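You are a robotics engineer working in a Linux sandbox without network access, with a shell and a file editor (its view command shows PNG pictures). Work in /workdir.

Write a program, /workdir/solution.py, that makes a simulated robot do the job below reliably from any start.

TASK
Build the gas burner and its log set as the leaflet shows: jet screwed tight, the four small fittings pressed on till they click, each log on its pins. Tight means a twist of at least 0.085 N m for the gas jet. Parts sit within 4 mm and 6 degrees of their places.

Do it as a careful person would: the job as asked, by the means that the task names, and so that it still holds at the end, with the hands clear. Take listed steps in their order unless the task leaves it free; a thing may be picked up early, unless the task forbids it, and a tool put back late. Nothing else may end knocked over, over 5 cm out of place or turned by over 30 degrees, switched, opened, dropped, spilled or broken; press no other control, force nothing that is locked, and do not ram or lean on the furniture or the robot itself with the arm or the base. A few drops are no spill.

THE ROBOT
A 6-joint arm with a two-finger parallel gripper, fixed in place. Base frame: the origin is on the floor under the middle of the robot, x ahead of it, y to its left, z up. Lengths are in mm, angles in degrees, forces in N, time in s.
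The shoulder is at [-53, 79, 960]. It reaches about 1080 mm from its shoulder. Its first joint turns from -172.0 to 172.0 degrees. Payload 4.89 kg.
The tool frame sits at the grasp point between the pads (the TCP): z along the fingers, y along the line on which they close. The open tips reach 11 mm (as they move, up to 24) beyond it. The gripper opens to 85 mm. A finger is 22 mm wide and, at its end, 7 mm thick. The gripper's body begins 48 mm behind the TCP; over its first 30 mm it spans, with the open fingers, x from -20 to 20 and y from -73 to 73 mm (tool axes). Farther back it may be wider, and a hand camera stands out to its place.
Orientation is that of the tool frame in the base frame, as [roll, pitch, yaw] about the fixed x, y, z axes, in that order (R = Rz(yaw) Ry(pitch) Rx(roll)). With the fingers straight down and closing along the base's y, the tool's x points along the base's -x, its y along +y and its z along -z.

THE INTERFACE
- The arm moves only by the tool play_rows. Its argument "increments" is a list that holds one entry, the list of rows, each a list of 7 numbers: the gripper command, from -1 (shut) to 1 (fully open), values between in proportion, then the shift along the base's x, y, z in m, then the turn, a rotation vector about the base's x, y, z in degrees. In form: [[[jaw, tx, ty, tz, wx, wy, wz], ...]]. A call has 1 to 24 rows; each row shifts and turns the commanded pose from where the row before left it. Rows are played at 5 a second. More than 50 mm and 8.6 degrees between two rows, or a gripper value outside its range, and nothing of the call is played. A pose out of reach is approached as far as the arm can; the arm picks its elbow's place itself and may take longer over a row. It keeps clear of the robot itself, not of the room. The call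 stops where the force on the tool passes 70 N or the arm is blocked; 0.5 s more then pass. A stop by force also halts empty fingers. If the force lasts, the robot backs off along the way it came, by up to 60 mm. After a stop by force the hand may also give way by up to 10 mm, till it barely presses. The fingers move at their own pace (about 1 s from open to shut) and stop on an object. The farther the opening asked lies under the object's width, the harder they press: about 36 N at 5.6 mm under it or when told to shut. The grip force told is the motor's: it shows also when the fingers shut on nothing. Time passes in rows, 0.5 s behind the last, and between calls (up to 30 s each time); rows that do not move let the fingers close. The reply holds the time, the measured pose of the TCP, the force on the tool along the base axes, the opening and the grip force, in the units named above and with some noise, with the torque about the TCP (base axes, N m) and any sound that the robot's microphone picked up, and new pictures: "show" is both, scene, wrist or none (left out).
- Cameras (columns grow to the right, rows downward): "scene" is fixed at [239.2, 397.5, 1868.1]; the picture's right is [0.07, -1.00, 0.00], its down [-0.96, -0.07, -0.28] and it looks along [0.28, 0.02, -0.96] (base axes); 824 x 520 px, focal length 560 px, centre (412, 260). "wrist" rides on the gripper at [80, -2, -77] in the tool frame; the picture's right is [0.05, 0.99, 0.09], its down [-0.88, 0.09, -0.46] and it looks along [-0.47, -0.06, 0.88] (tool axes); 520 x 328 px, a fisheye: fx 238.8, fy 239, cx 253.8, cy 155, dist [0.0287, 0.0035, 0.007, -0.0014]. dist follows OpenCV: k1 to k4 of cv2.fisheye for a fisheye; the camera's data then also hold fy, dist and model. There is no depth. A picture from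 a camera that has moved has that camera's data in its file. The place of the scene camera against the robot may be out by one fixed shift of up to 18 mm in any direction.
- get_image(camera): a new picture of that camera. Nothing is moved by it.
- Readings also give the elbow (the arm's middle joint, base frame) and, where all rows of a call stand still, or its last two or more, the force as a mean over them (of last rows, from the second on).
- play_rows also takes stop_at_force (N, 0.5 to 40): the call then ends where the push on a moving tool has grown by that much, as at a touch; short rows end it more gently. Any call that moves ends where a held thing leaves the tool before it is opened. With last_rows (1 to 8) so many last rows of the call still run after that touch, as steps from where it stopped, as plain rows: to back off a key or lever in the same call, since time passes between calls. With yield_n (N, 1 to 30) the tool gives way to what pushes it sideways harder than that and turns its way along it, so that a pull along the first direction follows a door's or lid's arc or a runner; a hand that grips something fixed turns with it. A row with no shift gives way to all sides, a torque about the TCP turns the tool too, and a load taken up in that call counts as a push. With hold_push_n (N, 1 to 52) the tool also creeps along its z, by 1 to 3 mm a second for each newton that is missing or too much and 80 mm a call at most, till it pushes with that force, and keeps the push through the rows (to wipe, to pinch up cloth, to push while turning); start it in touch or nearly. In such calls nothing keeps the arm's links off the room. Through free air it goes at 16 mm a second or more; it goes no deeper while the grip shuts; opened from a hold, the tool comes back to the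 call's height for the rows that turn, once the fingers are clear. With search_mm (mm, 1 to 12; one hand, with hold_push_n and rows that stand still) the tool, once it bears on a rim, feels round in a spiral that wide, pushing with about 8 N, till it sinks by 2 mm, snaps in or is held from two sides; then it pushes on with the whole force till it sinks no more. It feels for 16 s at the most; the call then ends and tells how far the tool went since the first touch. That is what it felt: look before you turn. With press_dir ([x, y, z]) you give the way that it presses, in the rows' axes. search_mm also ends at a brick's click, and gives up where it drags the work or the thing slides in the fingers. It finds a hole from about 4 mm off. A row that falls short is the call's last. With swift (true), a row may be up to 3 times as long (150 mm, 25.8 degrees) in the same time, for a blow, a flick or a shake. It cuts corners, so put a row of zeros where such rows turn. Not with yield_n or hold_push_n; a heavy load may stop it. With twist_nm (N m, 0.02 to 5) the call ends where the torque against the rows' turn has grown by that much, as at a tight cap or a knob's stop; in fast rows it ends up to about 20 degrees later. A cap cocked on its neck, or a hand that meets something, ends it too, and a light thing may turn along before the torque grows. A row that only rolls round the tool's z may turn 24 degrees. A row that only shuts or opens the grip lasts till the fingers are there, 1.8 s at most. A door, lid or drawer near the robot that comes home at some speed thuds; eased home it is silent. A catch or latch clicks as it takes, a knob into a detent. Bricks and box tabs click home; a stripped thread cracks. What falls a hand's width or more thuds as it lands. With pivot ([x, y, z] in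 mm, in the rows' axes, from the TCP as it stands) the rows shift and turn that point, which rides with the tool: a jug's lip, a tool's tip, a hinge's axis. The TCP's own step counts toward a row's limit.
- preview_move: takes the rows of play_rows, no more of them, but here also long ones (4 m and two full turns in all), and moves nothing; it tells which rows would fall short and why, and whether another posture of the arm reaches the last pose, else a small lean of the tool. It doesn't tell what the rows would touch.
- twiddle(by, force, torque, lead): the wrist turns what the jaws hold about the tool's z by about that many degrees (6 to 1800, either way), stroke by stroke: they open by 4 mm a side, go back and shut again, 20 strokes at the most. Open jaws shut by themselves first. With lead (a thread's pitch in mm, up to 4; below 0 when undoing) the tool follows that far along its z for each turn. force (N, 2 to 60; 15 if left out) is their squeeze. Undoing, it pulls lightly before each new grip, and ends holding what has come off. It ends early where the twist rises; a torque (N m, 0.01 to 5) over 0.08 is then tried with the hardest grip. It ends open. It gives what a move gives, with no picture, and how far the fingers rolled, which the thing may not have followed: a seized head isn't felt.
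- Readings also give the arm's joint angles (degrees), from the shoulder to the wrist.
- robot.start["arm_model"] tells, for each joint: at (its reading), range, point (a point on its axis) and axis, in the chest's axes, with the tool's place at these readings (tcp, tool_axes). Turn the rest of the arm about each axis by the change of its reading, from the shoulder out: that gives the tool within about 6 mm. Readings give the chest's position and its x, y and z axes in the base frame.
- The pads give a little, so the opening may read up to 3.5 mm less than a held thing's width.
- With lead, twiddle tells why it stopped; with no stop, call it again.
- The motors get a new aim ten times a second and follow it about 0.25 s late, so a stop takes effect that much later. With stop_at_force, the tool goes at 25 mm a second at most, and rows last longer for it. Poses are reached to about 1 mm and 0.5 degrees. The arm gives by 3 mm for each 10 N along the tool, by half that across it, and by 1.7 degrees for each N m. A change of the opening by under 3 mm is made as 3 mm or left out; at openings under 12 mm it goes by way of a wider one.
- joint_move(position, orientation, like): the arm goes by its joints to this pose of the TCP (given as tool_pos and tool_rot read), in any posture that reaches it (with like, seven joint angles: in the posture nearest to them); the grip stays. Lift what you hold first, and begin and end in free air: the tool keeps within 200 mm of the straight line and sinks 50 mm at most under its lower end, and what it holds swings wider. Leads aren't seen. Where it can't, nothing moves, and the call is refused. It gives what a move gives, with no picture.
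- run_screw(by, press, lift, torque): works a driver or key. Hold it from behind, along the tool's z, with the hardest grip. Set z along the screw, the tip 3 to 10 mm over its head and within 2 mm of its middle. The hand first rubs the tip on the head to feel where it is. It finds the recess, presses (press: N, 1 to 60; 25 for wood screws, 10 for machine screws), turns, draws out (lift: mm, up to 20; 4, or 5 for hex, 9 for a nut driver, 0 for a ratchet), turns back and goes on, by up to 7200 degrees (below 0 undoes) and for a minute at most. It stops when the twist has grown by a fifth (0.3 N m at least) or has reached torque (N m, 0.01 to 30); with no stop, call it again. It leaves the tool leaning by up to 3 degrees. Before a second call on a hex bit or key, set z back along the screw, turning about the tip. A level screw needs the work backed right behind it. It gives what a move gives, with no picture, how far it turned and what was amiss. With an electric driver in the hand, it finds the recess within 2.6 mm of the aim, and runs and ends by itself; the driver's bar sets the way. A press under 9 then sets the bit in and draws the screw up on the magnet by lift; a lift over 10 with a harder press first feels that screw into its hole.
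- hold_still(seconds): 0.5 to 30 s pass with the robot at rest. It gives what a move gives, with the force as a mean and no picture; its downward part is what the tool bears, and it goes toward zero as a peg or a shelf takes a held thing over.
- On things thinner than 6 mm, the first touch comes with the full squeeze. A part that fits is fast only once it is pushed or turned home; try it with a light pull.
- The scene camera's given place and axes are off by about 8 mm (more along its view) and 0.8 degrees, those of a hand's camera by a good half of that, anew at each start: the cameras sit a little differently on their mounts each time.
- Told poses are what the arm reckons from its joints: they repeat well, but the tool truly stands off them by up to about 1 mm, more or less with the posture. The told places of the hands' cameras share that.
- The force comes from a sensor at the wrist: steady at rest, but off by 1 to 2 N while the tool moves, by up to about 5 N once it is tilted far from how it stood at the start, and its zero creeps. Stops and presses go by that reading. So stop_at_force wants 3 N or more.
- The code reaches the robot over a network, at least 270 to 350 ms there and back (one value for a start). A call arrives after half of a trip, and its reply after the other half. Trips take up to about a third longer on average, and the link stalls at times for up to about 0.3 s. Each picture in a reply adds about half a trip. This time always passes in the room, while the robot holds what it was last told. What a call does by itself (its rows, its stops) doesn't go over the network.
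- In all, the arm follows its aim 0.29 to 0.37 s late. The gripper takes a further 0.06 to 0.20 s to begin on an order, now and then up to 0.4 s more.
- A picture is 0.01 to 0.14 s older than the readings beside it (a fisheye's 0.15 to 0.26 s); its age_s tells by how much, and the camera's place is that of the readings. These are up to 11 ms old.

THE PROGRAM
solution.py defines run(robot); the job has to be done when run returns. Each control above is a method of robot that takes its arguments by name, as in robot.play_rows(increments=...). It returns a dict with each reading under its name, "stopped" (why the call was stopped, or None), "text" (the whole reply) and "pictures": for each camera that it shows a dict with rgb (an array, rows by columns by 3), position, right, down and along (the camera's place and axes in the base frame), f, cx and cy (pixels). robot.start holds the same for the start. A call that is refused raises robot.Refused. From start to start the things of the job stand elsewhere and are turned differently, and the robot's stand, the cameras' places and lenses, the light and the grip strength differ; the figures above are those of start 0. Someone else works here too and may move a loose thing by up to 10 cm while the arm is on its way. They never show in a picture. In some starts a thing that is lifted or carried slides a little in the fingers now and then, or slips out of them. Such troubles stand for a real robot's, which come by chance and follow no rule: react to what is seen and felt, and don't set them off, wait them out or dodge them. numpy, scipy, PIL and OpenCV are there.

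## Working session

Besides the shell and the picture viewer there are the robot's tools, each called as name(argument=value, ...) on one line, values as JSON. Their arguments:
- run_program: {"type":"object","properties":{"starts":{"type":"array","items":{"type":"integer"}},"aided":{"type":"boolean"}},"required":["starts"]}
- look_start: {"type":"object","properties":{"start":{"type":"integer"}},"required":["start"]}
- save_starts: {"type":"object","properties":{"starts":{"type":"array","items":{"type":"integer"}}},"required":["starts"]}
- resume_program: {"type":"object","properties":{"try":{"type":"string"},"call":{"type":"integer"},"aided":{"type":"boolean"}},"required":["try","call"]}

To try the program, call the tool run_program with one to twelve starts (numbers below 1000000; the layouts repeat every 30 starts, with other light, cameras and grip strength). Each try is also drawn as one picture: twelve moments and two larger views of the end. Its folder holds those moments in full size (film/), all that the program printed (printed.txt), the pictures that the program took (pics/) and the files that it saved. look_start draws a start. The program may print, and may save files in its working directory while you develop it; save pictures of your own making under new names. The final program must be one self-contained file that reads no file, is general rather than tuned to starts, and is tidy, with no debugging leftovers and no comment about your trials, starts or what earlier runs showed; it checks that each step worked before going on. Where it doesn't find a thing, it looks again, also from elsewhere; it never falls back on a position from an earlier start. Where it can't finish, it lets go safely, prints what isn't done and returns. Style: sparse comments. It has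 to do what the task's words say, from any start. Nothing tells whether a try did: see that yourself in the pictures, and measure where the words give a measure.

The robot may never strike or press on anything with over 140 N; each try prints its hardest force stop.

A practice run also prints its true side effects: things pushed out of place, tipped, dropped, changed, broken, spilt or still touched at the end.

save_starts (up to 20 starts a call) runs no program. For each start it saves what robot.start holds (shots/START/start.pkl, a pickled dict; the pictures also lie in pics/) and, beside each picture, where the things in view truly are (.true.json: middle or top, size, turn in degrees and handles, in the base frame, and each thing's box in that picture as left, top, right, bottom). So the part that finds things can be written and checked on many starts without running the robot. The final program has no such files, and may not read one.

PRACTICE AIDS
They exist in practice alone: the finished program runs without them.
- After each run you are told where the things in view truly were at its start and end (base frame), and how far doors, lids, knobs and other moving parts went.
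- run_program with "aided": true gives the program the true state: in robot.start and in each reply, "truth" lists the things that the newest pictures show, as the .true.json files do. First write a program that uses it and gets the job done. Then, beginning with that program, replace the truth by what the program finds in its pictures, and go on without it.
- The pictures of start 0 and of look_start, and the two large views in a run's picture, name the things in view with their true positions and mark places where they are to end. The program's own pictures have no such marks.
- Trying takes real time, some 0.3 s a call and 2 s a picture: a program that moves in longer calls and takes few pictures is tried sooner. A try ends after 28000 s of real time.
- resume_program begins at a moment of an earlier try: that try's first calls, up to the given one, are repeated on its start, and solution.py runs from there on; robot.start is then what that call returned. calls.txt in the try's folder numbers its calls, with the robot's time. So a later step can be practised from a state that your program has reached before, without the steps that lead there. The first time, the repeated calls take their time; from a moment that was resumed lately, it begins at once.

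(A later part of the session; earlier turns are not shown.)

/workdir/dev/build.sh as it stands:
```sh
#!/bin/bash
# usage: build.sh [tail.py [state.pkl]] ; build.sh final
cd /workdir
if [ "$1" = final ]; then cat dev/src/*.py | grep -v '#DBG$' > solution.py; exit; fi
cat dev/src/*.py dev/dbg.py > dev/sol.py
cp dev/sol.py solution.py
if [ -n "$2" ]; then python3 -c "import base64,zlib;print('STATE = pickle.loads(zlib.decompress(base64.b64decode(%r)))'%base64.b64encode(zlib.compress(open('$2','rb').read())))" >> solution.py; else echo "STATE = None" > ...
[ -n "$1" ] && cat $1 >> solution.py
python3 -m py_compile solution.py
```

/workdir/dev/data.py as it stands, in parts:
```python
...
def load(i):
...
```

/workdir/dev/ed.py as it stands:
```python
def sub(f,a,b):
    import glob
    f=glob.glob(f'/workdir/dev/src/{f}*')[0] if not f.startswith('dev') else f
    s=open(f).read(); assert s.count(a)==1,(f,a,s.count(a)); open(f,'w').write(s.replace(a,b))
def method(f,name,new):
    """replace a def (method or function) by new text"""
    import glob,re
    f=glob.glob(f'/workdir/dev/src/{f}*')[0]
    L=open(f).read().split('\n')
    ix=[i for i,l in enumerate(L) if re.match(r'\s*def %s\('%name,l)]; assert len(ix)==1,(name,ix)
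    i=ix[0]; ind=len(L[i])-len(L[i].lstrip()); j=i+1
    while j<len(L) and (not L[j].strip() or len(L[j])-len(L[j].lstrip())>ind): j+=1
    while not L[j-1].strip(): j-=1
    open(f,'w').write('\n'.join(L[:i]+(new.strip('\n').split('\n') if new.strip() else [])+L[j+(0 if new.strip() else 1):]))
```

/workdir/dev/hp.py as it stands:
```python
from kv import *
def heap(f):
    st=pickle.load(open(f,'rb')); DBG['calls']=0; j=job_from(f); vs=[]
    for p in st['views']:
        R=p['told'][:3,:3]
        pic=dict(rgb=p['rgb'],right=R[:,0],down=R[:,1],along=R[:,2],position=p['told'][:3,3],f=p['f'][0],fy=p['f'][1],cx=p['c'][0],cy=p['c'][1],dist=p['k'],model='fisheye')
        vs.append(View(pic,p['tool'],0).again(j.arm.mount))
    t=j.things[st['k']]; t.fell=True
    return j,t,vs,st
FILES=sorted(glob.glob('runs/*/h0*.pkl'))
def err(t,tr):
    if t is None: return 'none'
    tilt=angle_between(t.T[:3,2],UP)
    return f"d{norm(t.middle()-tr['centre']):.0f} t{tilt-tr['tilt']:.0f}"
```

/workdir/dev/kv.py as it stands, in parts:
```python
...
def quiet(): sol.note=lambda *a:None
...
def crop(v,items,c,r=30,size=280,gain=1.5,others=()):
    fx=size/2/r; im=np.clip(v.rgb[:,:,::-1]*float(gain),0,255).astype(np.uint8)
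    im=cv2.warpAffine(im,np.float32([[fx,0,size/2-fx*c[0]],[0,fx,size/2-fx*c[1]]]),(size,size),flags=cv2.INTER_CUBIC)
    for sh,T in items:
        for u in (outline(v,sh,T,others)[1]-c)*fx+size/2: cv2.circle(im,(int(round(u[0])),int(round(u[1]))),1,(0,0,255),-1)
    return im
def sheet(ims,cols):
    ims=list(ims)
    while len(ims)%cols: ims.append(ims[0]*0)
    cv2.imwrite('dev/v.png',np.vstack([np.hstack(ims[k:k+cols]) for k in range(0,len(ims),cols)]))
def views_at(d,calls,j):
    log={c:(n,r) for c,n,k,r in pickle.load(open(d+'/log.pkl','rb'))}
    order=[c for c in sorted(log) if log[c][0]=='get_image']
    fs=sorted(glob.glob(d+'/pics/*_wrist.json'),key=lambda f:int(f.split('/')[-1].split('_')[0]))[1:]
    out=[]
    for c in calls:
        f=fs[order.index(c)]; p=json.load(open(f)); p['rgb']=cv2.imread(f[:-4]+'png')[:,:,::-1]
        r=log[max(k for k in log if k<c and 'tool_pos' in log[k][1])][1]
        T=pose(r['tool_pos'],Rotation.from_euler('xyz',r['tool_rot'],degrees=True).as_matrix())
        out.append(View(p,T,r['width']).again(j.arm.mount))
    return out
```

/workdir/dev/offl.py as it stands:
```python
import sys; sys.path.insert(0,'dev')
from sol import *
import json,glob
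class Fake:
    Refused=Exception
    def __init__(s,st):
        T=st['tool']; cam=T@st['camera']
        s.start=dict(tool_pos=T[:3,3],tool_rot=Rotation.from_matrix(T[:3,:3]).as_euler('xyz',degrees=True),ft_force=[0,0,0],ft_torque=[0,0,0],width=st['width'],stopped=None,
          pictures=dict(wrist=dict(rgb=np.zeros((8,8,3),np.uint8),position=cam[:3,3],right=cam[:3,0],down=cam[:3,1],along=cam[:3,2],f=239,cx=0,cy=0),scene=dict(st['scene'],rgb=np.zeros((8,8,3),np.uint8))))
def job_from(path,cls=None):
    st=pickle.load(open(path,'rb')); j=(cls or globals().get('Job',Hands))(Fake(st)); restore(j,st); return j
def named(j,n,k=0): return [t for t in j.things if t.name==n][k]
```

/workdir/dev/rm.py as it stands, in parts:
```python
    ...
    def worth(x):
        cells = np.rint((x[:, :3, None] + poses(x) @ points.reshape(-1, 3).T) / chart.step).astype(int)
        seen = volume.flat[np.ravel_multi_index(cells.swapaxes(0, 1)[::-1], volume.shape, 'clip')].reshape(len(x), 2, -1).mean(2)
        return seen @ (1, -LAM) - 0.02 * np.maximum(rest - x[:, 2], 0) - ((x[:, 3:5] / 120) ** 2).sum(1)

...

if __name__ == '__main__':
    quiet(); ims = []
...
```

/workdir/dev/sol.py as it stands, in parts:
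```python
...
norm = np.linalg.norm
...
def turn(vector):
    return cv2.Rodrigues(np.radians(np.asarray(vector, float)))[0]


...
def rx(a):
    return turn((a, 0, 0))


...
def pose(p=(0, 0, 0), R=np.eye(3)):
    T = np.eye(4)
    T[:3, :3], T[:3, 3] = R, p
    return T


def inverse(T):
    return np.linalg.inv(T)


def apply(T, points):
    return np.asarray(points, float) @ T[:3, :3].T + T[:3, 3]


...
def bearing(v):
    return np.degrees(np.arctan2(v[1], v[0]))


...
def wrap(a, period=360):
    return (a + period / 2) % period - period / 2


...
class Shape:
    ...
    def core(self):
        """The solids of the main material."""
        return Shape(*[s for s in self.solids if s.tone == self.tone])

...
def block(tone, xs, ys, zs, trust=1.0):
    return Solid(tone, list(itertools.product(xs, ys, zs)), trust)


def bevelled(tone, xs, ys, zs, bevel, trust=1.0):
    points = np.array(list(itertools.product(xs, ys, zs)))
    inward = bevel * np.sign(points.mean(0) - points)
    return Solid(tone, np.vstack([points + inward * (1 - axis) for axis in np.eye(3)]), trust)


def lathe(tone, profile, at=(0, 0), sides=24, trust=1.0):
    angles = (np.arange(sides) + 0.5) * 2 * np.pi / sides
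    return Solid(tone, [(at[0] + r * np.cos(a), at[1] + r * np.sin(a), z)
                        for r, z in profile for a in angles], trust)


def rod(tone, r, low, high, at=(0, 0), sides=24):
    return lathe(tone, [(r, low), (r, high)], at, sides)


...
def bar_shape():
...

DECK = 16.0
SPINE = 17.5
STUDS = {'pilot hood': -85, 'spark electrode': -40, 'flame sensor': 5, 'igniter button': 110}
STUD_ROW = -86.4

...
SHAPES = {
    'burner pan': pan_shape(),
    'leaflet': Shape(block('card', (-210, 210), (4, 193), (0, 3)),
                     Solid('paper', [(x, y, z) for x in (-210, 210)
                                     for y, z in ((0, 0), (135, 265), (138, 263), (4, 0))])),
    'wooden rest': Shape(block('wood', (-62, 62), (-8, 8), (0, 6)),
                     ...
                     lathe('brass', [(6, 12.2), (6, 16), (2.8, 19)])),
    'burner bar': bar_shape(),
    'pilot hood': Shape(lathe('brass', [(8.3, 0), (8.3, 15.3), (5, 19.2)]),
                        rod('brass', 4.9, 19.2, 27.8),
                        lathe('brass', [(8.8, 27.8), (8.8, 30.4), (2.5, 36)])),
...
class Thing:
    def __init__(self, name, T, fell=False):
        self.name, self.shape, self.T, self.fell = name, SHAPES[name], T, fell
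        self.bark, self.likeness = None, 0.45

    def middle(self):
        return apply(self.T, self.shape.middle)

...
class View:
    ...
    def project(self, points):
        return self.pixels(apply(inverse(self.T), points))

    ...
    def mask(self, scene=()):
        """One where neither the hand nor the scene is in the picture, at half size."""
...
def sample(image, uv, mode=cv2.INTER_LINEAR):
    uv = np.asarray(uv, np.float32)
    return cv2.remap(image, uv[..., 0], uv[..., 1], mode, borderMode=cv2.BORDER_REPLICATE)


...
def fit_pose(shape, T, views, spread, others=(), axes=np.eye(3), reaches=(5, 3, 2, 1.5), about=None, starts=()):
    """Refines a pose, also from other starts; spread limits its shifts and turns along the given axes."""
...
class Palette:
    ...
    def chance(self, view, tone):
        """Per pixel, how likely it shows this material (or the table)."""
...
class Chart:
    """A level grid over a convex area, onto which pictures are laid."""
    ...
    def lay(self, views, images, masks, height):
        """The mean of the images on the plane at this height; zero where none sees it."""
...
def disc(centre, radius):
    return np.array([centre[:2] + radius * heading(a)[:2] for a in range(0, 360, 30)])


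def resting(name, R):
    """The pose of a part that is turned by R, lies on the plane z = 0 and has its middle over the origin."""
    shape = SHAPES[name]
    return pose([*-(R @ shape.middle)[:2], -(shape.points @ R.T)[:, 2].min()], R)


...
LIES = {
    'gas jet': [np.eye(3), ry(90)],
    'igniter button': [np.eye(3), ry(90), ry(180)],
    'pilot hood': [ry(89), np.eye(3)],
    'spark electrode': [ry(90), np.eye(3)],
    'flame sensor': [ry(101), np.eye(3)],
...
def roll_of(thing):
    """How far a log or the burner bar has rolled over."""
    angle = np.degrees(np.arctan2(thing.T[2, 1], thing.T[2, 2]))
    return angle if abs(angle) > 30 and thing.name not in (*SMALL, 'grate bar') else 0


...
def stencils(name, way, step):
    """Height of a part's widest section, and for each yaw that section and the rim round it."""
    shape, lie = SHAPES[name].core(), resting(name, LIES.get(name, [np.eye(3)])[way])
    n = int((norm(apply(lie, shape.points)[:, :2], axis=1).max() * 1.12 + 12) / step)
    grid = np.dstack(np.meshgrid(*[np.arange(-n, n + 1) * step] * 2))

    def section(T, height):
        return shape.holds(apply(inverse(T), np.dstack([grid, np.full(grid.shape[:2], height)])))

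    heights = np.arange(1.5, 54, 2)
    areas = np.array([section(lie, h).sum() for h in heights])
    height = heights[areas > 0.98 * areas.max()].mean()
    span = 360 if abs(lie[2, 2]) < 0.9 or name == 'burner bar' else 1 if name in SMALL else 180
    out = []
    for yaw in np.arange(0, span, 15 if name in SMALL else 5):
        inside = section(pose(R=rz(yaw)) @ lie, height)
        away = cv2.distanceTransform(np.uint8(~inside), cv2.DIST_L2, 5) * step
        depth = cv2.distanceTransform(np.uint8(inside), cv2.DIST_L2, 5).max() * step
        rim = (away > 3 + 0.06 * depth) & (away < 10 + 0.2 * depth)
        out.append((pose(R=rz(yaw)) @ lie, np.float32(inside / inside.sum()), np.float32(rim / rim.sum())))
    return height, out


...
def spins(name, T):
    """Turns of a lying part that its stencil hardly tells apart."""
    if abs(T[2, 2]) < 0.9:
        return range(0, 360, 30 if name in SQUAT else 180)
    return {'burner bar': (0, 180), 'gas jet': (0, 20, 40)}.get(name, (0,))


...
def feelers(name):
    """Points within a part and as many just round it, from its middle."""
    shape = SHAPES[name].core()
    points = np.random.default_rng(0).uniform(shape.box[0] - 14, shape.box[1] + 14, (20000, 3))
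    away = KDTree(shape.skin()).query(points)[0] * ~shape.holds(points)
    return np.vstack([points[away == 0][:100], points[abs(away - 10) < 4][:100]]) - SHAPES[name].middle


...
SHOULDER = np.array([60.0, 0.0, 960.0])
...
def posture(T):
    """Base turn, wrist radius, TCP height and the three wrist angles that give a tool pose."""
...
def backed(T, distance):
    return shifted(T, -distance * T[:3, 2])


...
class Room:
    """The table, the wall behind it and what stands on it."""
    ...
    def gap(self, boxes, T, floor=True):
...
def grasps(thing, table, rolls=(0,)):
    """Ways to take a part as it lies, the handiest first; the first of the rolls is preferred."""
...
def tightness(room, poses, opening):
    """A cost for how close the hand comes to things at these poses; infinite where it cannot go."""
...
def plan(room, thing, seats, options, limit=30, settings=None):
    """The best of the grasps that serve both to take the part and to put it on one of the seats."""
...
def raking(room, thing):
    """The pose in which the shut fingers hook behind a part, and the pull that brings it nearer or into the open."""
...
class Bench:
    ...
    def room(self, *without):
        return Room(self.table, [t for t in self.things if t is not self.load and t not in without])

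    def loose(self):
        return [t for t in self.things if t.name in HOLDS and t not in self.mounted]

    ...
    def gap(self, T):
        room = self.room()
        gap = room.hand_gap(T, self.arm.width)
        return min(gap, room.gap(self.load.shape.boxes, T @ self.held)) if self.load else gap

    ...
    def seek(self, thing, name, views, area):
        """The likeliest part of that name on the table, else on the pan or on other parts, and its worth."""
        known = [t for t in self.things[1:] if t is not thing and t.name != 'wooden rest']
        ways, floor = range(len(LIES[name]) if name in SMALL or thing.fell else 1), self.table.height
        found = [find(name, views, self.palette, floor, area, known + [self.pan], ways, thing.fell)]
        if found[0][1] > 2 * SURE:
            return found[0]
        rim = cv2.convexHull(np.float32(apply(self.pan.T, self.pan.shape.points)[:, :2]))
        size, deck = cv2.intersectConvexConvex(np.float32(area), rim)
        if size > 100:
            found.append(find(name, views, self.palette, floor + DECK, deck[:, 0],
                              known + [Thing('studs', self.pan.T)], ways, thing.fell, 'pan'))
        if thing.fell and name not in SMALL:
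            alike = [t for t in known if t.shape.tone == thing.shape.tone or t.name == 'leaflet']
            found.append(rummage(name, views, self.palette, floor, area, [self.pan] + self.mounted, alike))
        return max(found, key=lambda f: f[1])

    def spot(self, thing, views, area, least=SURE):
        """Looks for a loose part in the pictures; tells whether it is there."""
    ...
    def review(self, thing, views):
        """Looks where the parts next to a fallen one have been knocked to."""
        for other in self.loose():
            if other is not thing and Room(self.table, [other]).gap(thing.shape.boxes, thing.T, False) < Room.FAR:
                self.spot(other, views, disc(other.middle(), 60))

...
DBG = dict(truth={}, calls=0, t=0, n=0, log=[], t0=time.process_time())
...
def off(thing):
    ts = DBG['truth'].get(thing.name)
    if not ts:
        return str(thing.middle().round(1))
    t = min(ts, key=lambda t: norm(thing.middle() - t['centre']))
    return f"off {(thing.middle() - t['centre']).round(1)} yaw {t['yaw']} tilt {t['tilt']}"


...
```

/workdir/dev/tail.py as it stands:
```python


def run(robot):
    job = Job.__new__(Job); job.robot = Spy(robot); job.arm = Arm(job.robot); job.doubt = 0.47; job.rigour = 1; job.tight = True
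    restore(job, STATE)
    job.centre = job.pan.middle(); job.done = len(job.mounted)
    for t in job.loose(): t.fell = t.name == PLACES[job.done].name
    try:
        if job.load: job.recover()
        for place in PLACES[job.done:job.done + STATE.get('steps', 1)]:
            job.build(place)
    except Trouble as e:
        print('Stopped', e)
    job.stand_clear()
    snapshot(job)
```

```bash
cd /workdir && dev/sum.sh 078 | sed -E "s/<[0-9]+ +\{'heard': '[a-z, ]*'\}[^>]*>//g" | cut -c1-330
```

```text
== 078_start482 (last@36 0.00) (spot@38 0.0) f ga bu pi sp.63 f fl ig
   [324 grate bar DROPPED on grate bar] f <361  {'out of reach, approached as far as the arm can': 'row 1>
   [361 grate bar no free way for the arm] f gr
   [443 grate bar DROPPED on birch log] (spot@455 0.01) f gr
   [534 ash log DROPPED on charred log] (spot@546 0.33) (spot@561 0.4) as oa
   [625 birch log DROPPED on charred log] f f f (meas@702 0.32) f bi bi ch JUDGE ok 2.12
== 078_start484 ga f
   [116 burner bar DROPPED on oak log] (spot@129 0.45) (last@147 0.46) (meas@170 0.49) (meas@177 0.51) bu f (last@191 0.00) (spot@193 0.01) f  pi f (meas@274 0.64) sp f fl ig
   [441 grate bar DROPPED on grate bar] (spot@452 0.43) (spot@467 0.0) f gr (spot@521 0.0) (spot@529 0.07) (spot@544 0.09) (spot@558 0.09) (spot@572 0.08)
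   [572 grate bar the grate bar is not to be seen] (spot@583 0.05) (spot@590 0.15) (spot@604 0.15) (spot@618 0.2) (spot@632 0.39) (spot@640 0.04) (spot@648 0.16) (spot@662 0.11) (spot@676 0.12) (spot@690 0.42) (spot@700 0.05) (spot@707 0.13) (spot@722 0.28) (spot@736 0.12) (spot@750 0.13)
   [750 grate bar the grate bar is not to be seen] (spot@762 0.06) (spot@769 0.14) (spot@784 0.15) (spot@798 0.14) (spot@812 0.4) (spot@822 0.05) (spot@829 0.12) (spot@844 0.15) (spot@858 0.11) (spot@872 0.38) (spot@882 0.04)
   [884 [('burner bar', np.float64(1.1), 0.0, 177), ('grate bar', np.float64(160.8), 0.0, 0), ('ash log', np.f]
== 078_start485 ga bu pi sp f fl ig
   [304 grate bar DROPPED on grate bar] f gr
   [395 grate bar DROPPED on birch log] (spot@406 0.08) f <439  {'out of reach, approached as far as the arm can': 'row 3>
   [439 grate bar no free way for the arm] gr
   [487 ash log DROPPED on oak log] (spot@499 0.08) (spot@506 0.54)
   [515 ash log the ash log cannot be reached]
   [526 ash log the ash log cannot be reached] (spot@536 0.54)
   [536 ash log the ash log cannot be reached]
   [548 ash log the ash log cannot be reached] (spot@558 0.31) (spot@566 0.52)
   [574 ash log the ash log cannot be reached]
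   [576 [('ash log', np.float64(216.6), 86.0, 123), ('oak log', np.float64(320.2), 75.0, 0), ('birch log', np.]
== 078_start487 (spot@29 0.0) ga bu f pi sp fl ig
   [315 grate bar DROPPED on birch log]
   [336 in the way oak log] f
   [367 in the way oak log] f
   [397 in the way oak log] f
   [424 in the way oak log] f
   [457 in the way oak log] f
   [487 in the way oak log] f
   [514 in the way oak log] f
   [545 in the way oak log] f
   [562 grate bar the grate bar could not be taken]
   [573 in the way oak log] f
   [599 in the way oak log] f
   [626 in the way oak log] f
   [654 in the way oak log] f
   [682 in the way oak log] f
   [714 in the way oak log] f
   [746 in the way oak log] f
   [778 in the way oak log] f
   [800 grate bar the grate bar could not be taken]
   [811 in the way oak log] f
   [836 in the way oak log] f
   [864 in the way oak log] f
   [896 in the way oak log] f
   [926 in the way oak log] f
   [953 in the way oak log] f
   [980 in the way oak log] f
   [1005 in the way oak log] f
   [1022 grate bar the grate bar could not be taken]
   [1034 in the way oak log] f
   [1065 in the way oak log] f
   [1092 in the way oak log] f
   [1117 in the way oak log] f
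   [1145 in the way oak log] f
   [1176 in the way oak log] f
   [1210 in the way oak log] f
   [1241 in the way oak log] f
   [1258 grate bar the grate bar could not be taken]
   [1269 in the way oak log] f
   [1296 in the way oak log] f
   [1324 in the way oak log] f
   [1349 in the way oak log] f
   [1381 in the way oak log] f
   [1413 in the way oak log] f
   [1445 in the way oak log] f
   [1474 in the way oak log] f
   [1497 grate bar the grate bar could not be taken]
   [1499 [('grate bar', np.float64(382.1), 22.0, 0), ('grate bar', np.float64(282.7), 57.0, 9), ('ash log', np.]
== 078_start488 ga f bu f pi f sp f fl ig
   [361 grate bar DROPPED on charred log] f gr
   [449 grate bar DROPPED on charred log] gr as (last@538 0.10) (spot@540 0.2)
   [565 oak log DROPPED on birch log] (spot@577 0.51) oa
   [615 birch log DROPPED on charred log] f f (meas@668 0.52) f f bi bi ch JUDGE ok 1.81
== 078_start489 ga
   [86 burner bar DROPPED on oak log] (spot@97 0.33) (spot@104 0.43) (spot@112 0.39) (spot@120 0.42) (spot@128 0.35) (spot@135 0.35) (spot@158 0.28)
   [166 burner bar the burner bar is not to be seen] (spot@176 0.27) (spot@183 0.29) (spot@206 0.34) (spot@214 0.24) (spot@229 0.25) (spot@244 0.45) f (last@247 0.45) (meas@252 0.52) (spot@265 0.29) (spot@272 0.5) (spot@280 0.43) (spot@288 0.34) RAKE@288 (spot@303 0.36) (spot@318 0.46)
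   [318 burner bar the burner bar cannot be reached] (spot@327 0.35) (spot@335 0.52) (spot@344 0.26) (spot@361 0.42) (spot@368 0.52) (spot@375 0.31)
   [375 burner bar the burner bar is not to be seen] (spot@385 0.5)
   [385 burner bar the burner bar cannot be reached] (spot@395 0.43) (spot@402 0.38) (spot@409 0.26)
   [409 burner bar the burner bar cannot be reached]
   [411 [('burner bar', np.float64(331.1), 159.0, 90), ('pilot hood', np.float64(374.0), 0, 89), ('spark elect]
== 078_start490 (spot@30 0.0) f ga f
   [145 burner bar DROPPED on oak log] bu pi sp fl ig
   [354 grate bar DROPPED on charred log] gr
   [406 grate bar DROPPED on charred log] (spot@418 0.35) (spot@425 0.48) (spot@434 0.08) (spot@441 0.42) (spot@450 0.08) (spot@457 0.45) (spot@466 0.07) (spot@473 0.42) (spot@482 0.08) (spot@489 0.43)
   [489 grate bar the grate bar is not to be seen] (spot@500 0.49) gr as
   [558 oak log DROPPED on charred log] (spot@569 0.12) f (meas@595 0.66) f oa RAKE@658 bi bi ch JUDGE ok 1.53
== 078_start491 ga f
   [106 burner bar DROPPED on ash log] (spot@117 0.31) (spot@124 0.5) (spot@132 0.25) (spot@139 0.41) (spot@147 0.3) (spot@154 0.4) (spot@162 0.27) (spot@169 0.45) (spot@177 0.31) (spot@184 0.46)
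   [184 burner bar the burner bar is not to be seen] (spot@194 0.35) (spot@201 0.31) (spot@224 0.26) (spot@231 0.36) (spot@239 0.3) (spot@246 0.44) (spot@254 0.24) (spot@261 0.31) (spot@285 0.42)
   [285 burner bar the burner bar is not to be seen] (spot@295 0.22) (spot@302 0.29) (spot@310 0.13) (spot@326 0.29) f (spot@351 0.45) f (last@354 0.40) (meas@360 0.26) bu f pi sp f fl ig
   [596 grate bar SLIP] (meas@620 0.43) gr.49
   [640 grate bar DROPPED on birch log] f gr.51 as (reg@741 0.56) oa.70
   [766 birch log DROPPED on birch log] bi f bi ch JUDGE ok 1.78
```

```bash
cd /workdir && cat > dev/t_h2.py <<'E'
from kv import *
quiet(); ims=[]
def case(d,c,n=3):
    d='runs/'+d.replace('/','_start'); f=glob.glob(f'{d}/k{c:04d}_spot*.pkl')
    f=min(f,key=os.path.getmtime); st=pickle.load(open(f,'rb')); DBG['calls']=0; j=job_from(f)
    log=pickle.load(open(d+'/log.pkl','rb')); calls=[k for k,m,_,_ in log if m=='get_image' and k<=c][-n:]
    t=j.things[int(f.split('spot')[1][:-4])]
    return j,t,views_at(d,calls,j),st
import os
if __name__=='__main__':
    for a in sys.argv[1:]:
        d,c=a.split('@'); j,t,vs,st=case(d,int(c)); print(a,st['truth'][t.name])
        ims+=[v.rgb[:,:,::-1].copy() for v in vs]
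    sheet(ims,3)
E
python3 dev/t_h2.py 078/484@129 078/489@112 078/491@132 078/485@515 | cut -c1-250
```

```text
078/484@129 [{'name': 'burner bar', 'centre': [233.0, 934.0, 744.0], 'size': [268.0, 29.0, 22.0], 'yaw': -38.0, 'tilt': 180, 'foot_top_z': [733.0, 755.0]}]
078/489@112 [{'name': 'burner bar', 'centre': [831.0, -120.0, 783.0], 'size': [268.0, 29.0, 22.0], 'yaw': 170.0, 'tilt': 83, 'foot_top_z': [743.0, 823.0]}]
078/491@132 [{'name': 'burner bar', 'centre': [585.0, 537.0, 778.0], 'size': [268.0, 29.0, 22.0], 'yaw': -79.0, 'tilt': 90, 'foot_top_z': [764.0, 793.0]}]
078/485@515 [{'name': 'ash log', 'centre': [731.0, -57.0, 762.0], 'size': [230.0, 40.0, 49.0], 'yaw': -32.0, 'tilt': 123, 'foot_top_z': [732.0, 792.0]}]
```

View /workdir/dev/v.png

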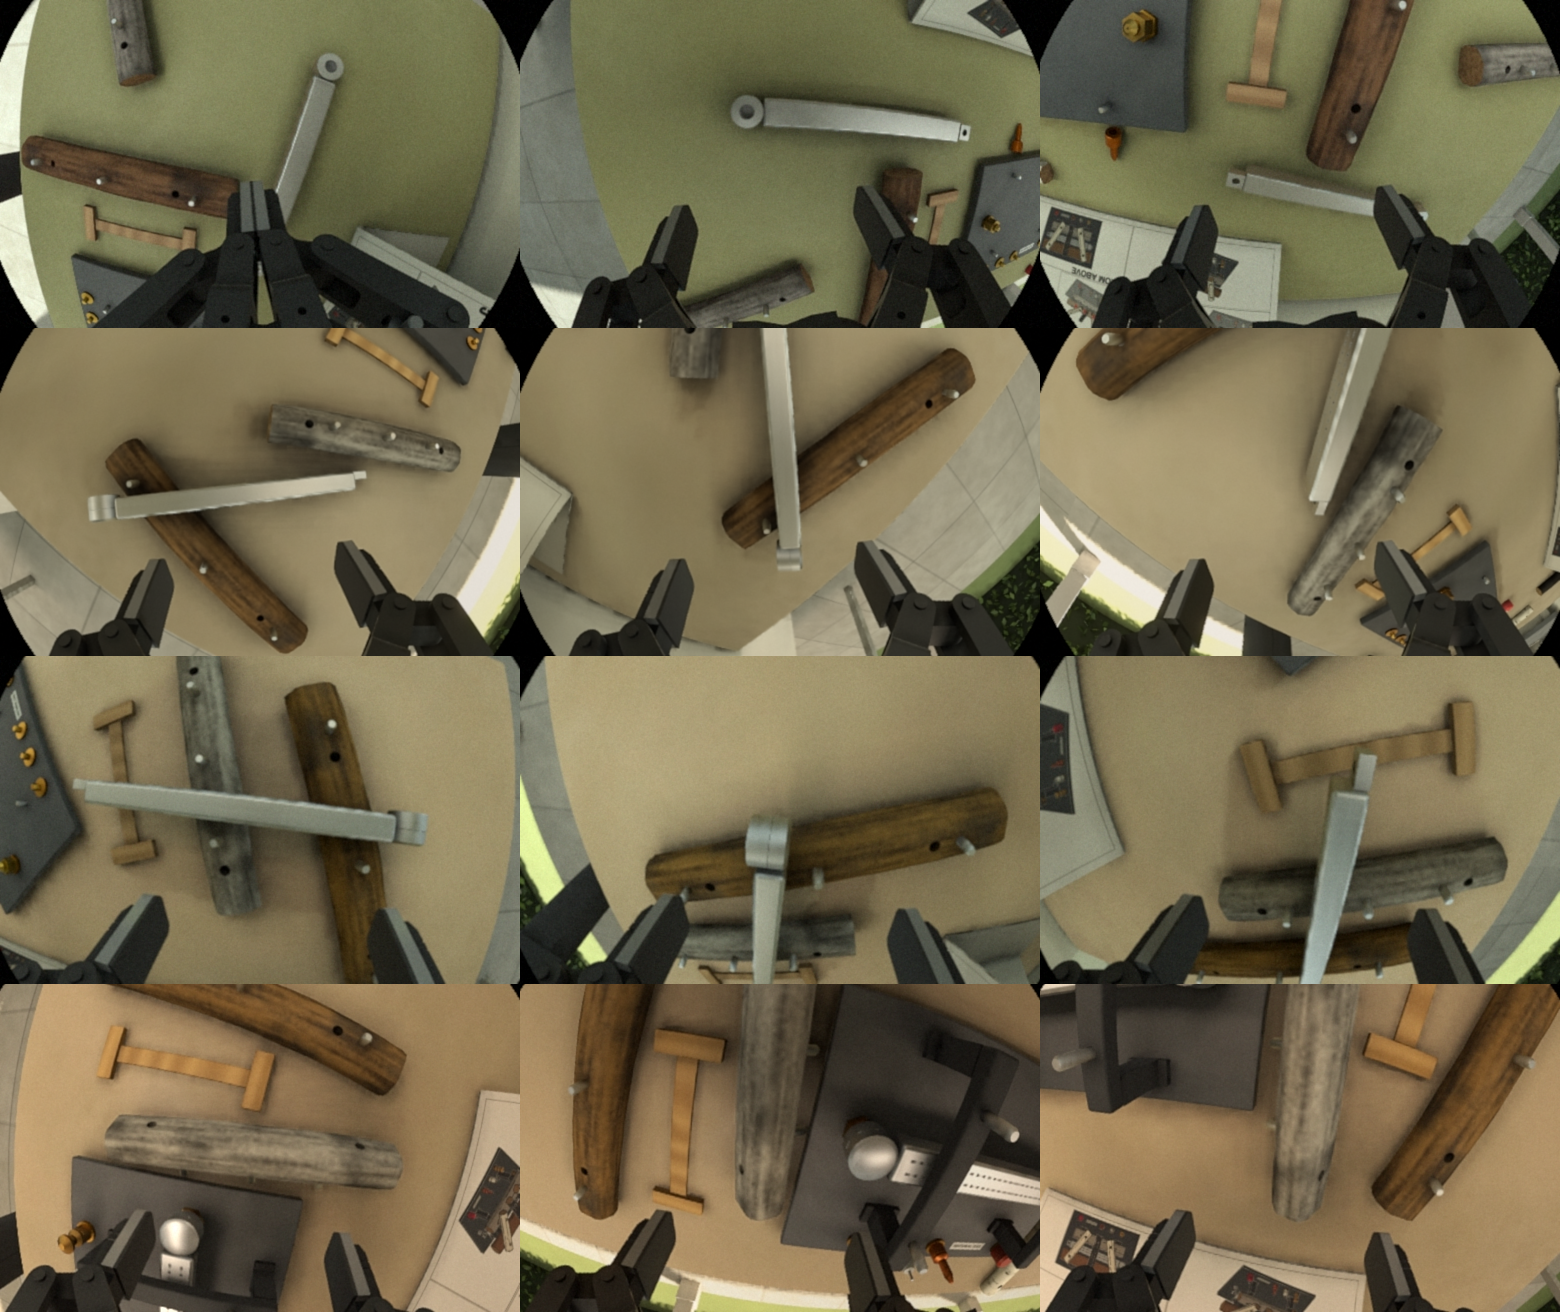

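```bash
cd /workdir && cat > dev/t_h3.py <<'E'
from t_h2 import *
for a in sys.argv[1:]:
    d,c=a.split('@'); j,t,vs,st=case(d,int(c)); j.spot(t,vs,disc(t.middle(),40)); j.review(t,vs)
    print(a,t.name,t.fell,off(t),'roll',roll_of(t),'gap',j.room(t).gap(t.shape.boxes,t.T,False), 'r',norm((t.middle()-SHOULDER)[:2]))
    rolls=(20,-20,10,-10,0) if roll_of(t) else (0,10,-10)
    stages,opts=j.stages(t,()),grasps(t,j.table.height,rolls)
    free=[g for g in opts if tightness(j.room(),[backed(g.T,d) for d in (0,20,40)],g.opening)<99]
    others=[k for k in j.loose() if k is not t]
    p,q=plan(j.room(),t,stages,opts),plan(j.room(*others),t,stages,opts)
    print(len(stages),len(opts),len(free),p and p.cost,q and q.cost,raking(j.room(t),t) is not None)
    if q: print([(k.name,tightness(Room(j.table,[k]),[q.grasp.T,backed(q.grasp.T,40)],q.grasp.opening)) for k in others])
    if p: print(posture(p.grasp.T),posture(p.seat@inverse(t.T)@p.grasp.T))
E
python3 dev/t_h3.py 078/485@515 078/487@336 078/487@326 2>&1 | tail -20; grep -E '^\[(3[12][0-9]|33[0-6]) ' runs/078_start487/notes.txt | cut -c1-170;  grep -E '^\[(33[4-9]|3[4-6][0-9]) ' runs/078_start482/notes.txt | cut -c1-200
```

```text
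078/485@515 ash log True off [-0.7 -0.9 -0.8] yaw -32.0 tilt 123 roll 122.88611021455735 gap -1 r 672.7847089988063
8 2380 204 None None False
078/487@336 grate bar True off [-0.4  0.1 -0.3] yaw 168.0 tilt 100 roll 0 gap 0.7085247198207046 r 797.254035279868
8 816 367 None None False
Traceback (most recent call last):
  File "/workdir/dev/t_h3.py", line 3, in <module>
    d,c=a.split('@'); j,t,vs,st=case(d,int(c)); j.spot(t,vs,disc(t.middle(),40)); j.review(t,vs)
                                ~~~~^^^^^^^^^^
  File "/workdir/dev/t_h2.py", line 5, in case
    f=min(f,key=os.path.getmtime); st=pickle.load(open(f,'rb')); DBG['calls']=0; j=job_from(f)
ValueError: min() iterable argument is empty
[310 760s cpu70] gripped 18.00 [1.  0.4 0.1] [-0.54 -0.17  0.09]
[311 762s cpu70] lifted 18.00 [ 0.1 -0.8 -3.6] [0.15 0.   0.03]
[315 771s cpu70] snapshot 
[315 771s cpu70] TROUBLE grate bar DROPPED on birch log
[327 804s cpu74] spot grate bar 0.84 off [-0.4  0.1 -1. ] yaw 168.0 tilt 100
[336 835s cpu81] spot grate bar 0.73 off [-0.4  0.1 -0.3] yaw 168.0 tilt 100
[336 835s cpu82] spot birch log 0.94 off [-0.6  0.3  0.5] yaw 48.0 tilt 0
[336 835s cpu82] TROUBLE in the way oak log
[335 814s cpu92] spot grate bar 0.66 off [-0.8 -1.  -0.2] yaw 88.0 tilt 98
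[343 840s cpu96] spot grate bar 0.73 off [-0.7 -0.7 -0.6] yaw 88.0 tilt 98
[343 840s cpu97] spot grate bar 0.84 off [-1.3  0.3 -0.6] yaw -167.0 tilt 0
[343 840s cpu97] spot birch log 1.17 off [-0.1 -0.  -0.3] yaw 153.0 tilt 0
[343 840s cpu99] fetch grate bar 8 12.80 [-100.  753.  762.  -35.   86.  169.] [ 280.84 -602.71  730.64]
[347 860s cpu99] last look 0.83 [0.06 0.35 0.02] off [-0.6 -0.4 -0.5] yaw 88.0 tilt 98
[351 867s cpu99] gripped 19.60 [-2.4 -2.3  2.9] [-0.59  0.22  1.46]
[352 869s cpu99] lifted 18.40 [-1.  -2.9 -3.2] [ 0.35  0.12 -0.02]
[355 878s cpu99] measure 4 [0.31 0.93 3.08] [-1.42  0.47  0.2 ] 0.85 off [-0.4  0.   0.1] yaw 118.0 tilt 1
[359 884s cpu99]    > play_rows stopped in row 5: TOUCH {} [0.7, -2.9, -2.0] 18.00
[359 884s cpu99] put 10.41 [ 0.7 -2.9 -2. ]
[361 888s cpu99]    > play_rows  {'out of reach, approached as far as the arm can': 'row 1 (row 1: joint 3 at its end (1 is at the shoulder); short by 7.0 mm and 0.0 degrees)'} [0.1, -2.2, 0.3] 28.10
[361 888s cpu100] TROUBLE grate bar no free way for the arm
```

```bash
cd /workdir && grep -E '^\[(4[01-9][0-9]|50[0-9]) ' runs/078_start490/notes.txt | cut -c1-150 | tail -22; python3 dev/t_h2.py 078/490@418 078/490@425 078/490@434 | cut -c1-350
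```

```text
[401 1009s cpu102] gripped 17.90 [-0.1 -1.4 -0.2] [ 0.48  0.44 -0.19]
[402 1010s cpu102] lifted 17.90 [ 0.9 -0.5 -4.1] [ 0.08  0.13 -0.02]
[406 1020s cpu102] snapshot 
[406 1020s cpu102] TROUBLE grate bar DROPPED on charred log
[418 1054s cpu110] spot grate bar 0.35 off [-0.5 -0.4 -0.8] yaw 56.0 tilt 3
[425 1078s cpu126] spot grate bar 0.48 off [-0.1 -0.7 -0.1] yaw 56.0 tilt 3
[434 1119s cpu134] spot grate bar 0.08 off [ 25.7  -7.4 -14.5] yaw 56.0 tilt 3
[441 1143s cpu145] spot grate bar 0.42 off [ 0.  -0.6 -0.2] yaw 56.0 tilt 3
[450 1180s cpu154] spot grate bar 0.08 off [ 26.6  -9.  -16.4] yaw 56.0 tilt 3
[457 1205s cpu170] spot grate bar 0.45 off [-0.1 -0.7  0.3] yaw 56.0 tilt 3
[466 1246s cpu178] spot grate bar 0.07 off [ 25.8  -7.5 -14.5] yaw 56.0 tilt 3
[473 1270s cpu195] spot grate bar 0.42 off [-0.3 -0.6  0.7] yaw 56.0 tilt 3
[482 1312s cpu204] spot grate bar 0.08 off [ 25.9  -8.4 -15. ] yaw 56.0 tilt 3
[489 1338s cpu221] spot grate bar 0.43 off [ 0.  -0.9  0.1] yaw 56.0 tilt 3
[489 1338s cpu221] TROUBLE grate bar the grate bar is not to be seen
[500 1385s cpu228] spot grate bar 0.49 off [-0.1 -0.5  0.5] yaw 56.0 tilt 3
[500 1385s cpu228] spot charred log 0.68 off [ 0.4 -0.   1.1] yaw 137.0 tilt 0
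[500 1385s cpu229] plan grate bar 0.01 [ 30. 691. 830.   1.  93.  64.] [ 38. 640. 825.   0.  90.   2.]
[503 1397s cpu229] last look 0.81 [ 0.13 -0.33  0.  ] off [-0.  -0.8  0.5] yaw 56.0 tilt 3
[507 1405s cpu229] gripped 17.90 [0.4 0.2 0.8] [-0.28 -0.53  0.48]
[508 1407s cpu229] lifted 17.90 [ 1.1 -0.2 -3.6] [0.02 0.16 0.  ]
078/490@418 [{'name': 'grate bar', 'centre': [691.0, 504.0, 801.0], 'size': [32.0, 154.0, 78.0], 'yaw': 56.0, 'tilt': 3, 'foot_top_z': [757.0, 844.0]}, {'name': 'grate bar', 'centre': [461.0, 694.0, 796.0], 'size': [32.0, 154.0, 78.0], 'yaw': 127.0, 'tilt': 0, 'foot_top_z': [757.0, 835.0]}, {'name': 'grate bar', 'centre': [691.0, 499.0, 842.0], 'si
078/490@425 [{'name': 'grate bar', 'centre': [691.0, 504.0, 801.0], 'size': [32.0, 154.0, 78.0], 'yaw': 56.0, 'tilt': 3, 'foot_top_z': [757.0, 844.0]}, {'name': 'grate bar', 'centre': [461.0, 694.0, 796.0], 'size': [32.0, 154.0, 78.0], 'yaw': 127.0, 'tilt': 0, 'foot_top_z': [757.0, 835.0]}, {'name': 'grate bar', 'centre': [691.0, 499.0, 842.0], 'si
078/490@434 [{'name': 'grate bar', 'centre': [691.0, 504.0, 801.0], 'size': [32.0, 154.0, 78.0], 'yaw': 56.0, 'tilt': 3, 'foot_top_z': [757.0, 844.0]}, {'name': 'grate bar', 'centre': [461.0, 694.0, 796.0], 'size': [32.0, 154.0, 78.0], 'yaw': 127.0, 'tilt': 0, 'foot_top_z': [757.0, 835.0]}, {'name': 'grate bar', 'centre': [691.0, 499.0, 842.0], 'si
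```

View /workdir/dev/v.png

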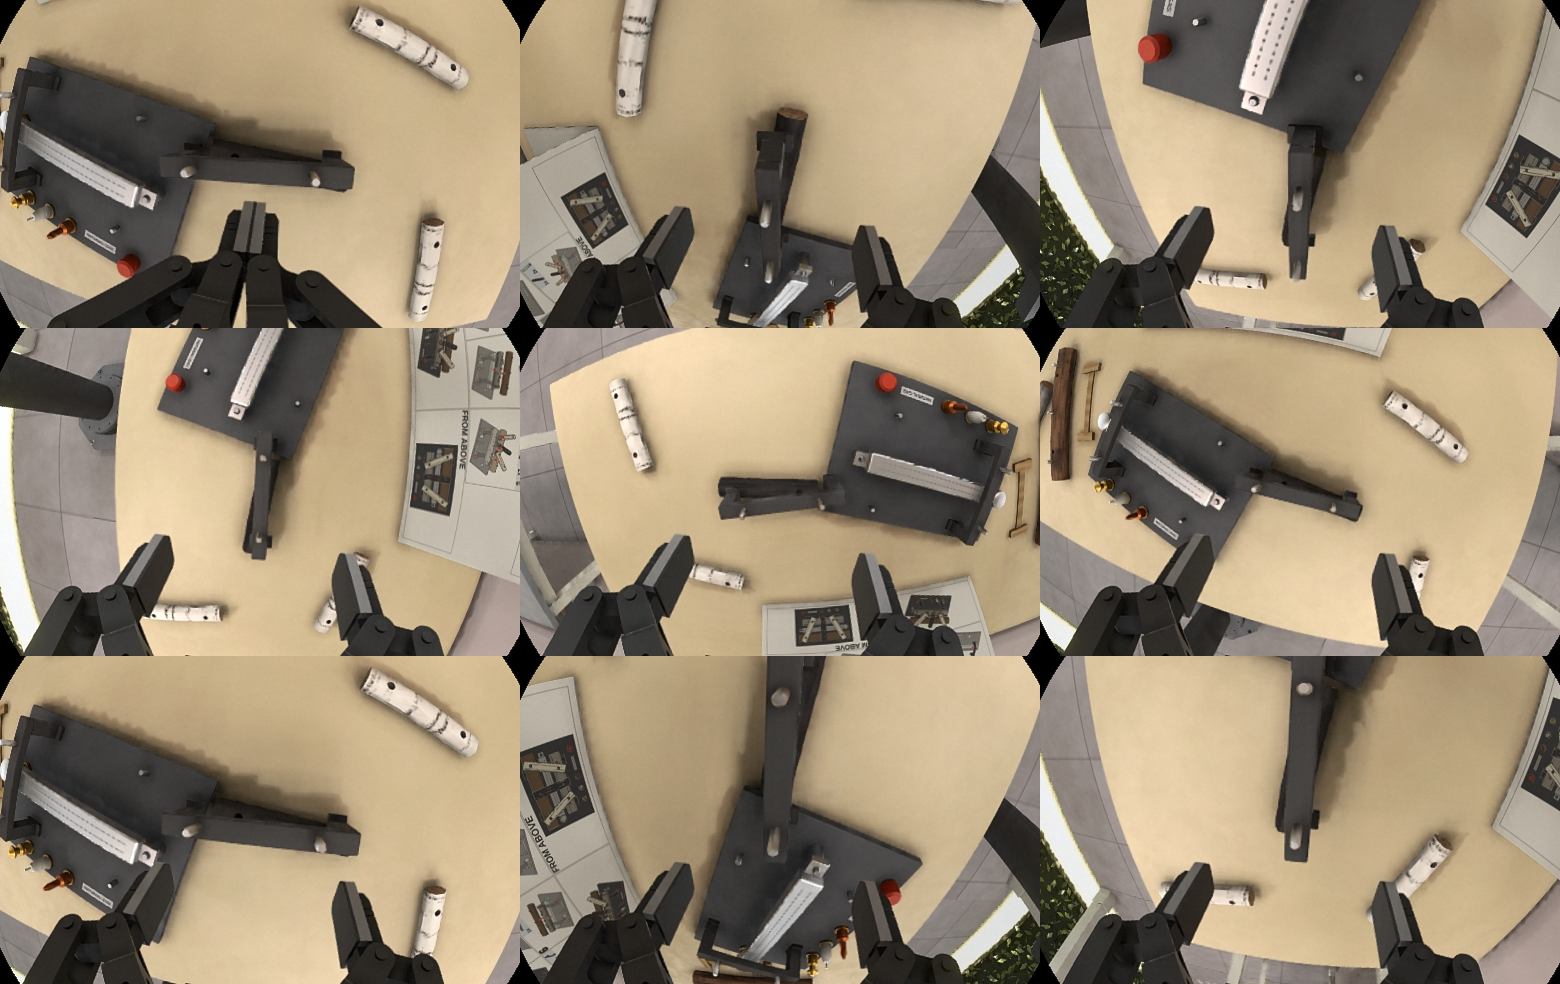

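```bash
cd /workdir && cat > dev/e7.py <<'E'
from ed import *
sub('02', '''

DECK = 16.0
''', '''

def overturned_bar_shape():
    return Shape(bevelled('shine', (-107.5, 112.9), (-12.7, 12.7), (4.2, 21.8), 1, 0.3),
                 lathe('shine', [(14.5, 0), (14.5, 20.4), (10, 22.2)], (-122, 0), trust=0.6),
                 block('shine', (112.9, 130.8), (-8.9, 8.9), (4, 12), 0.6),
                 rod('hole', 3.7, 3.9, 4.5, (122, 0)))


DECK = 16.0
''')
sub('02', "    'burner bar': bar_shape(),\n", "    'burner bar': bar_shape(),\n    'overturned bar': overturned_bar_shape(),\n")
sub('02', '''        self.name, self.shape, self.T, self.fell = name, SHAPES[name], T, fell
        self.bark, self.likeness = None, 0.45
''', '''        self.name, self.T, self.fell = name, T, fell
        self.bark, self.likeness = None, 0.45

    @property
    def shape(self):
        return SHAPES['overturned bar' if self.name == 'burner bar' and self.T[2, 2] < 0.8 else self.name]
''')
sub('04', '''    shape, lie = SHAPES[name].core(), resting(name, LIES.get(name, [np.eye(3)])[way])
''', '''    lie = resting(name, LIES.get(name, [np.eye(3)])[way])
    shape = Thing(name, lie).shape.core()
''')
sub('04', '''    shape = SHAPES[name].core()
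    points = np.random''', '''    shape = Thing(name, pose(R=rx(90))).shape.core()
    points = np.random''')
method('04', 'rummage', '''
def rummage(name, views, palette, floor, area, fixed, known, guesses):
    """The likeliest pose of a large part that may have fallen across other things, and its worth."""
    shape, others = SHAPES[name], [(t.shape, t.T) for t in fixed]
    chart, masks = Chart(area, 3.5, shape.radius), [v.mask([(t.shape, t.T) for t in known]) for v in views]
    images = [palette.chance(v, shape.tone) * (1 - palette.chance(v, 'pan') / 2) for v in views]
    volume = np.array([chart.lay(views, images, masks, floor + h)[..., 0] for h in np.arange(0, 140, chart.step)])
    rough, found = [(T, 0.3) for T in guesses], []
    for lie in LIES[name]:
        rough += [(T @ pose(shape.middle, turn(angle * lie[2])) @ pose(-shape.middle), score)
                  for T, score in tumbled(chart, name, lie, floor, volume) for angle in spins(name, T)]
    for T, score in rough:
        thing = Thing(name, T, True)
        thing.T, agree = fit_pose(thing.shape, T, views, (6, 6, 6, 12, 5, 5), others, T[:3, :3], (7, 5, 3, 2, 1.5),
                                  starts=np.outer((-7, 7, -15, 15), np.eye(6)[0]))
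        found.append((thing, (0.5 + score) * agree ** 2))
    return max(found, key=lambda f: f[1])
''')
method('04', 'bark', '''
def upper_side(thing, view):
    """The brightness along the middle of a long part's upper side, by the millimetre."""
    x, y = np.meshgrid(np.arange(-38.0, 39), np.arange(-7.0, 8))
    points = apply(thing.T, np.dstack([x, y, np.full(x.shape, thing.shape.box[1, 2])]))
    return cv2.GaussianBlur(sample(view.shades, view.project(points))[..., 0], (0, 0), 1)


def bark(thing, view):
    strip = upper_side(thing, view)
    strip = strip - strip.mean(0) - strip.mean(1, keepdims=True) + strip.mean()
    return strip / (norm(strip) + 1e-9)


def ports(thing, view):
    """How strongly the burner bar shows its ports, which are 6 mm apart."""
    strip = np.diff(upper_side(thing, view))
    return abs(np.mean(strip * np.exp(2j * np.pi * np.arange(strip.shape[1]) / 6), axis=1)).max()
''')
sub('07', '''            found.append(rummage(name, views, self.palette, floor, area, [self.pan] + self.mounted, alike))
''', '''            guesses = [thing.T] + [t.T for t, _ in found if t]
            found.append(rummage(name, views, self.palette, floor, area, [self.pan] + self.mounted, alike, guesses))
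''')
E
PYTHONPATH=dev python3 dev/e7.py && dev/build.sh && cat > dev/t_h4.py <<'E'
from t_h2 import *
import hp,re
def go(a,j,t,vs,tr):
    t.fell=True; t0=time.time()
    fd,w=j.seek(t,t.name,vs,disc(np.array(tr['centre']),40))
    print(a,t.name[:5],'tilt',tr['tilt'],f'{w:.2f}',hp.err(fd,tr),'yaw',round(wrap(bearing(fd.T[:3,0])-tr['yaw'])),'roll',round(roll_of(fd)),np.round([1000*ports(fd,v) for v in vs],1),f'{time.time()-t0:.0f}s',flush=True)
    return crop(vs[0],[(fd.shape,fd.T)],vs[0].project(np.array(tr['centre'])),190,380,1.2)
ims=[]
for a in sys.argv[1:]:
    if '@' in a:
        d,c=a.split('@'); j,t,vs,st=case(d,int(c)); tr=min(st['truth'][t.name],key=lambda k:norm(t.middle()-k['centre']))
    else:
        j,t,vs,st=hp.heap(hp.FILES[int(a)]); vs=vs[6:]; tr=st['true']
    ims.append(go(a,j,t,vs,tr))
sheet(ims,4)
E
export OMP_NUM_THREADS=1; grep -E 'spot burner' runs/078_start484/notes.txt runs/078_start490/notes.txt runs/066_start42[89]/notes.txt runs/066_start432/notes.txt | cut -c6-130 | head -24;  python3 dev/t_h4.py 078/484@129 078/489@112 078/491@132 078/489@265 078/489@385 078/491@351 21 22 7 18 078/490@434
```

```text
078_start484/notes.txt:[82 287s cpu38] spot burner bar 0.94 off [-0.9 -0.  -0.5] yaw 64.0 tilt 0
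078_start484/notes.txt:[104 346s cpu42] spot burner bar 1.10 off [-1.1 -0.3 -0.8] yaw -30.0 tilt 1
078_start484/notes.txt:[129 413s cpu64] spot burner bar 0.45 off [-0.7  1.2 -5.5] yaw -38.0 tilt 180
078_start484/notes.txt:[136 454s cpu75] spot burner bar 0.82 off [ 0.3  0.4 -1.4] yaw -38.0 tilt 180
078_start484/notes.txt:[144 483s cpu91] spot burner bar 0.64 off [-12.8  10.4  -5.5] yaw -38.0 tilt 180
078_start484/notes.txt:[156 534s cpu108] spot burner bar 0.62 off [-2.2  2.4 -2. ] yaw -38.0 tilt 180
078_start490/notes.txt:[112 371s cpu50] spot burner bar 1.01 off [ 0.6  0.4 -0.5] yaw 59.0 tilt 0
078_start490/notes.txt:[135 430s cpu54] spot burner bar 0.95 off [ 0.   0.3 -0.4] yaw 0.0 tilt 1
078_start490/notes.txt:[156 482s cpu70] spot burner bar 0.69 off [-0.4  0.2  0.1] yaw -6.0 tilt 6
066_start428/notes.txt:[98 315s cpu38] spot burner bar 0.78 off [ 0.7  0.5 -0.9] yaw 67.0 tilt 0
066_start428/notes.txt:[127 391s cpu41] spot burner bar 0.94 off [ 0.8 -0.6 -0.9] yaw -90.0 tilt 1
066_start428/notes.txt:[149 448s cpu60] spot burner bar 0.21 off [-139.1   10.5    4. ] yaw -35.0 tilt 1
066_start428/notes.txt:[156 485s cpu69] spot burner bar 0.85 off [ 0.7 -0.   0.2] yaw -35.0 tilt 1
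066_start428/notes.txt:[163 513s cpu73] spot burner bar 0.81 off [ 0.5 -0.3 -0.7] yaw -35.0 tilt 1
066_start428/notes.txt:[186 580s cpu82] spot burner bar 0.81 off [ 0.9 -0.6 -0.3] yaw 90.0 tilt 1
066_start429/notes.txt:[105 340s cpu38] spot burner bar 0.73 off [-1.1  0.7 -0.1] yaw 128.0 tilt 0
066_start429/notes.txt:[126 388s cpu42] spot burner bar 0.82 off [-0.2  0.9 -0.6] yaw 147.0 tilt 11
066_start429/notes.txt:[133 410s cpu47] spot burner bar 0.88 off [-2.   1.7 -0. ] yaw 147.0 tilt 11
066_start429/notes.txt:[160 483s cpu53] spot burner bar 0.88 off [-0.2  0.9 -0.6] yaw 60.0 tilt 1
066_start432/notes.txt:[95 314s cpu36] spot burner bar 0.91 off [-0.   0.   0.2] yaw 42.0 tilt 0
066_start432/notes.txt:[116 363s cpu56] spot burner bar 0.16 off [-50.3 -19.1 -16. ] yaw -23.0 tilt 90
066_start432/notes.txt:[123 400s cpu86] spot burner bar 0.36 off [ -86.5 -140.9  -13.6] yaw -23.0 tilt 90
066_start432/notes.txt:[130 449s cpu103] spot burner bar 0.33 off [-104.6 -134.5    2.9] yaw -23.0 tilt 90
066_start432/notes.txt:[137 484s cpu144] spot burner bar 0.32 off [-113.1 -291.1  -13.1] yaw -23.0 tilt 90
078/484@129 burne tilt 180 0.95 d1 t-1 yaw 0 roll 179 [2.1 0.6 1. ] 11s
078/489@112 burne tilt 83 0.91 d1 t2 yaw 0 roll 84 [1.1 2.9 1.9] 22s
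078/491@132 burne tilt 90 0.76 d0 t1 yaw 0 roll -91 [2.9 0.4 1.6] 23s
078/489@265 burne tilt 90 0.82 d1 t-5 yaw 0 roll 85 [1.  0.6 3. ] 8s
078/489@385 burne tilt 90 0.72 d1 t0 yaw 0 roll 90 [0.1 0.5 0.5] 7s
078/491@351 burne tilt 90 0.99 d1 t-0 yaw 0 roll -90 [1.2 1.6 2.6] 7s
21 burne tilt 90 0.60 d3 t1 yaw -1 roll -91 [0.3 1.3 0.7] 23s
22 oak l tilt 4 0.21 d25 t-2 yaw 179 roll 0 [3.8 2.3 1.4] 26s
7 grate tilt 98 0.13 d16 t2 yaw 91 roll 0 [ 9.  12.5 11.7] 18s
18 grate tilt 0 0.29 d1 t0 yaw -90 roll 0 [1.9 2.  2. ] 19s
078/490@434 grate tilt 3 0.43 d1 t0 yaw -90 roll 0 [2.5 3.1 3.8] 13s
```

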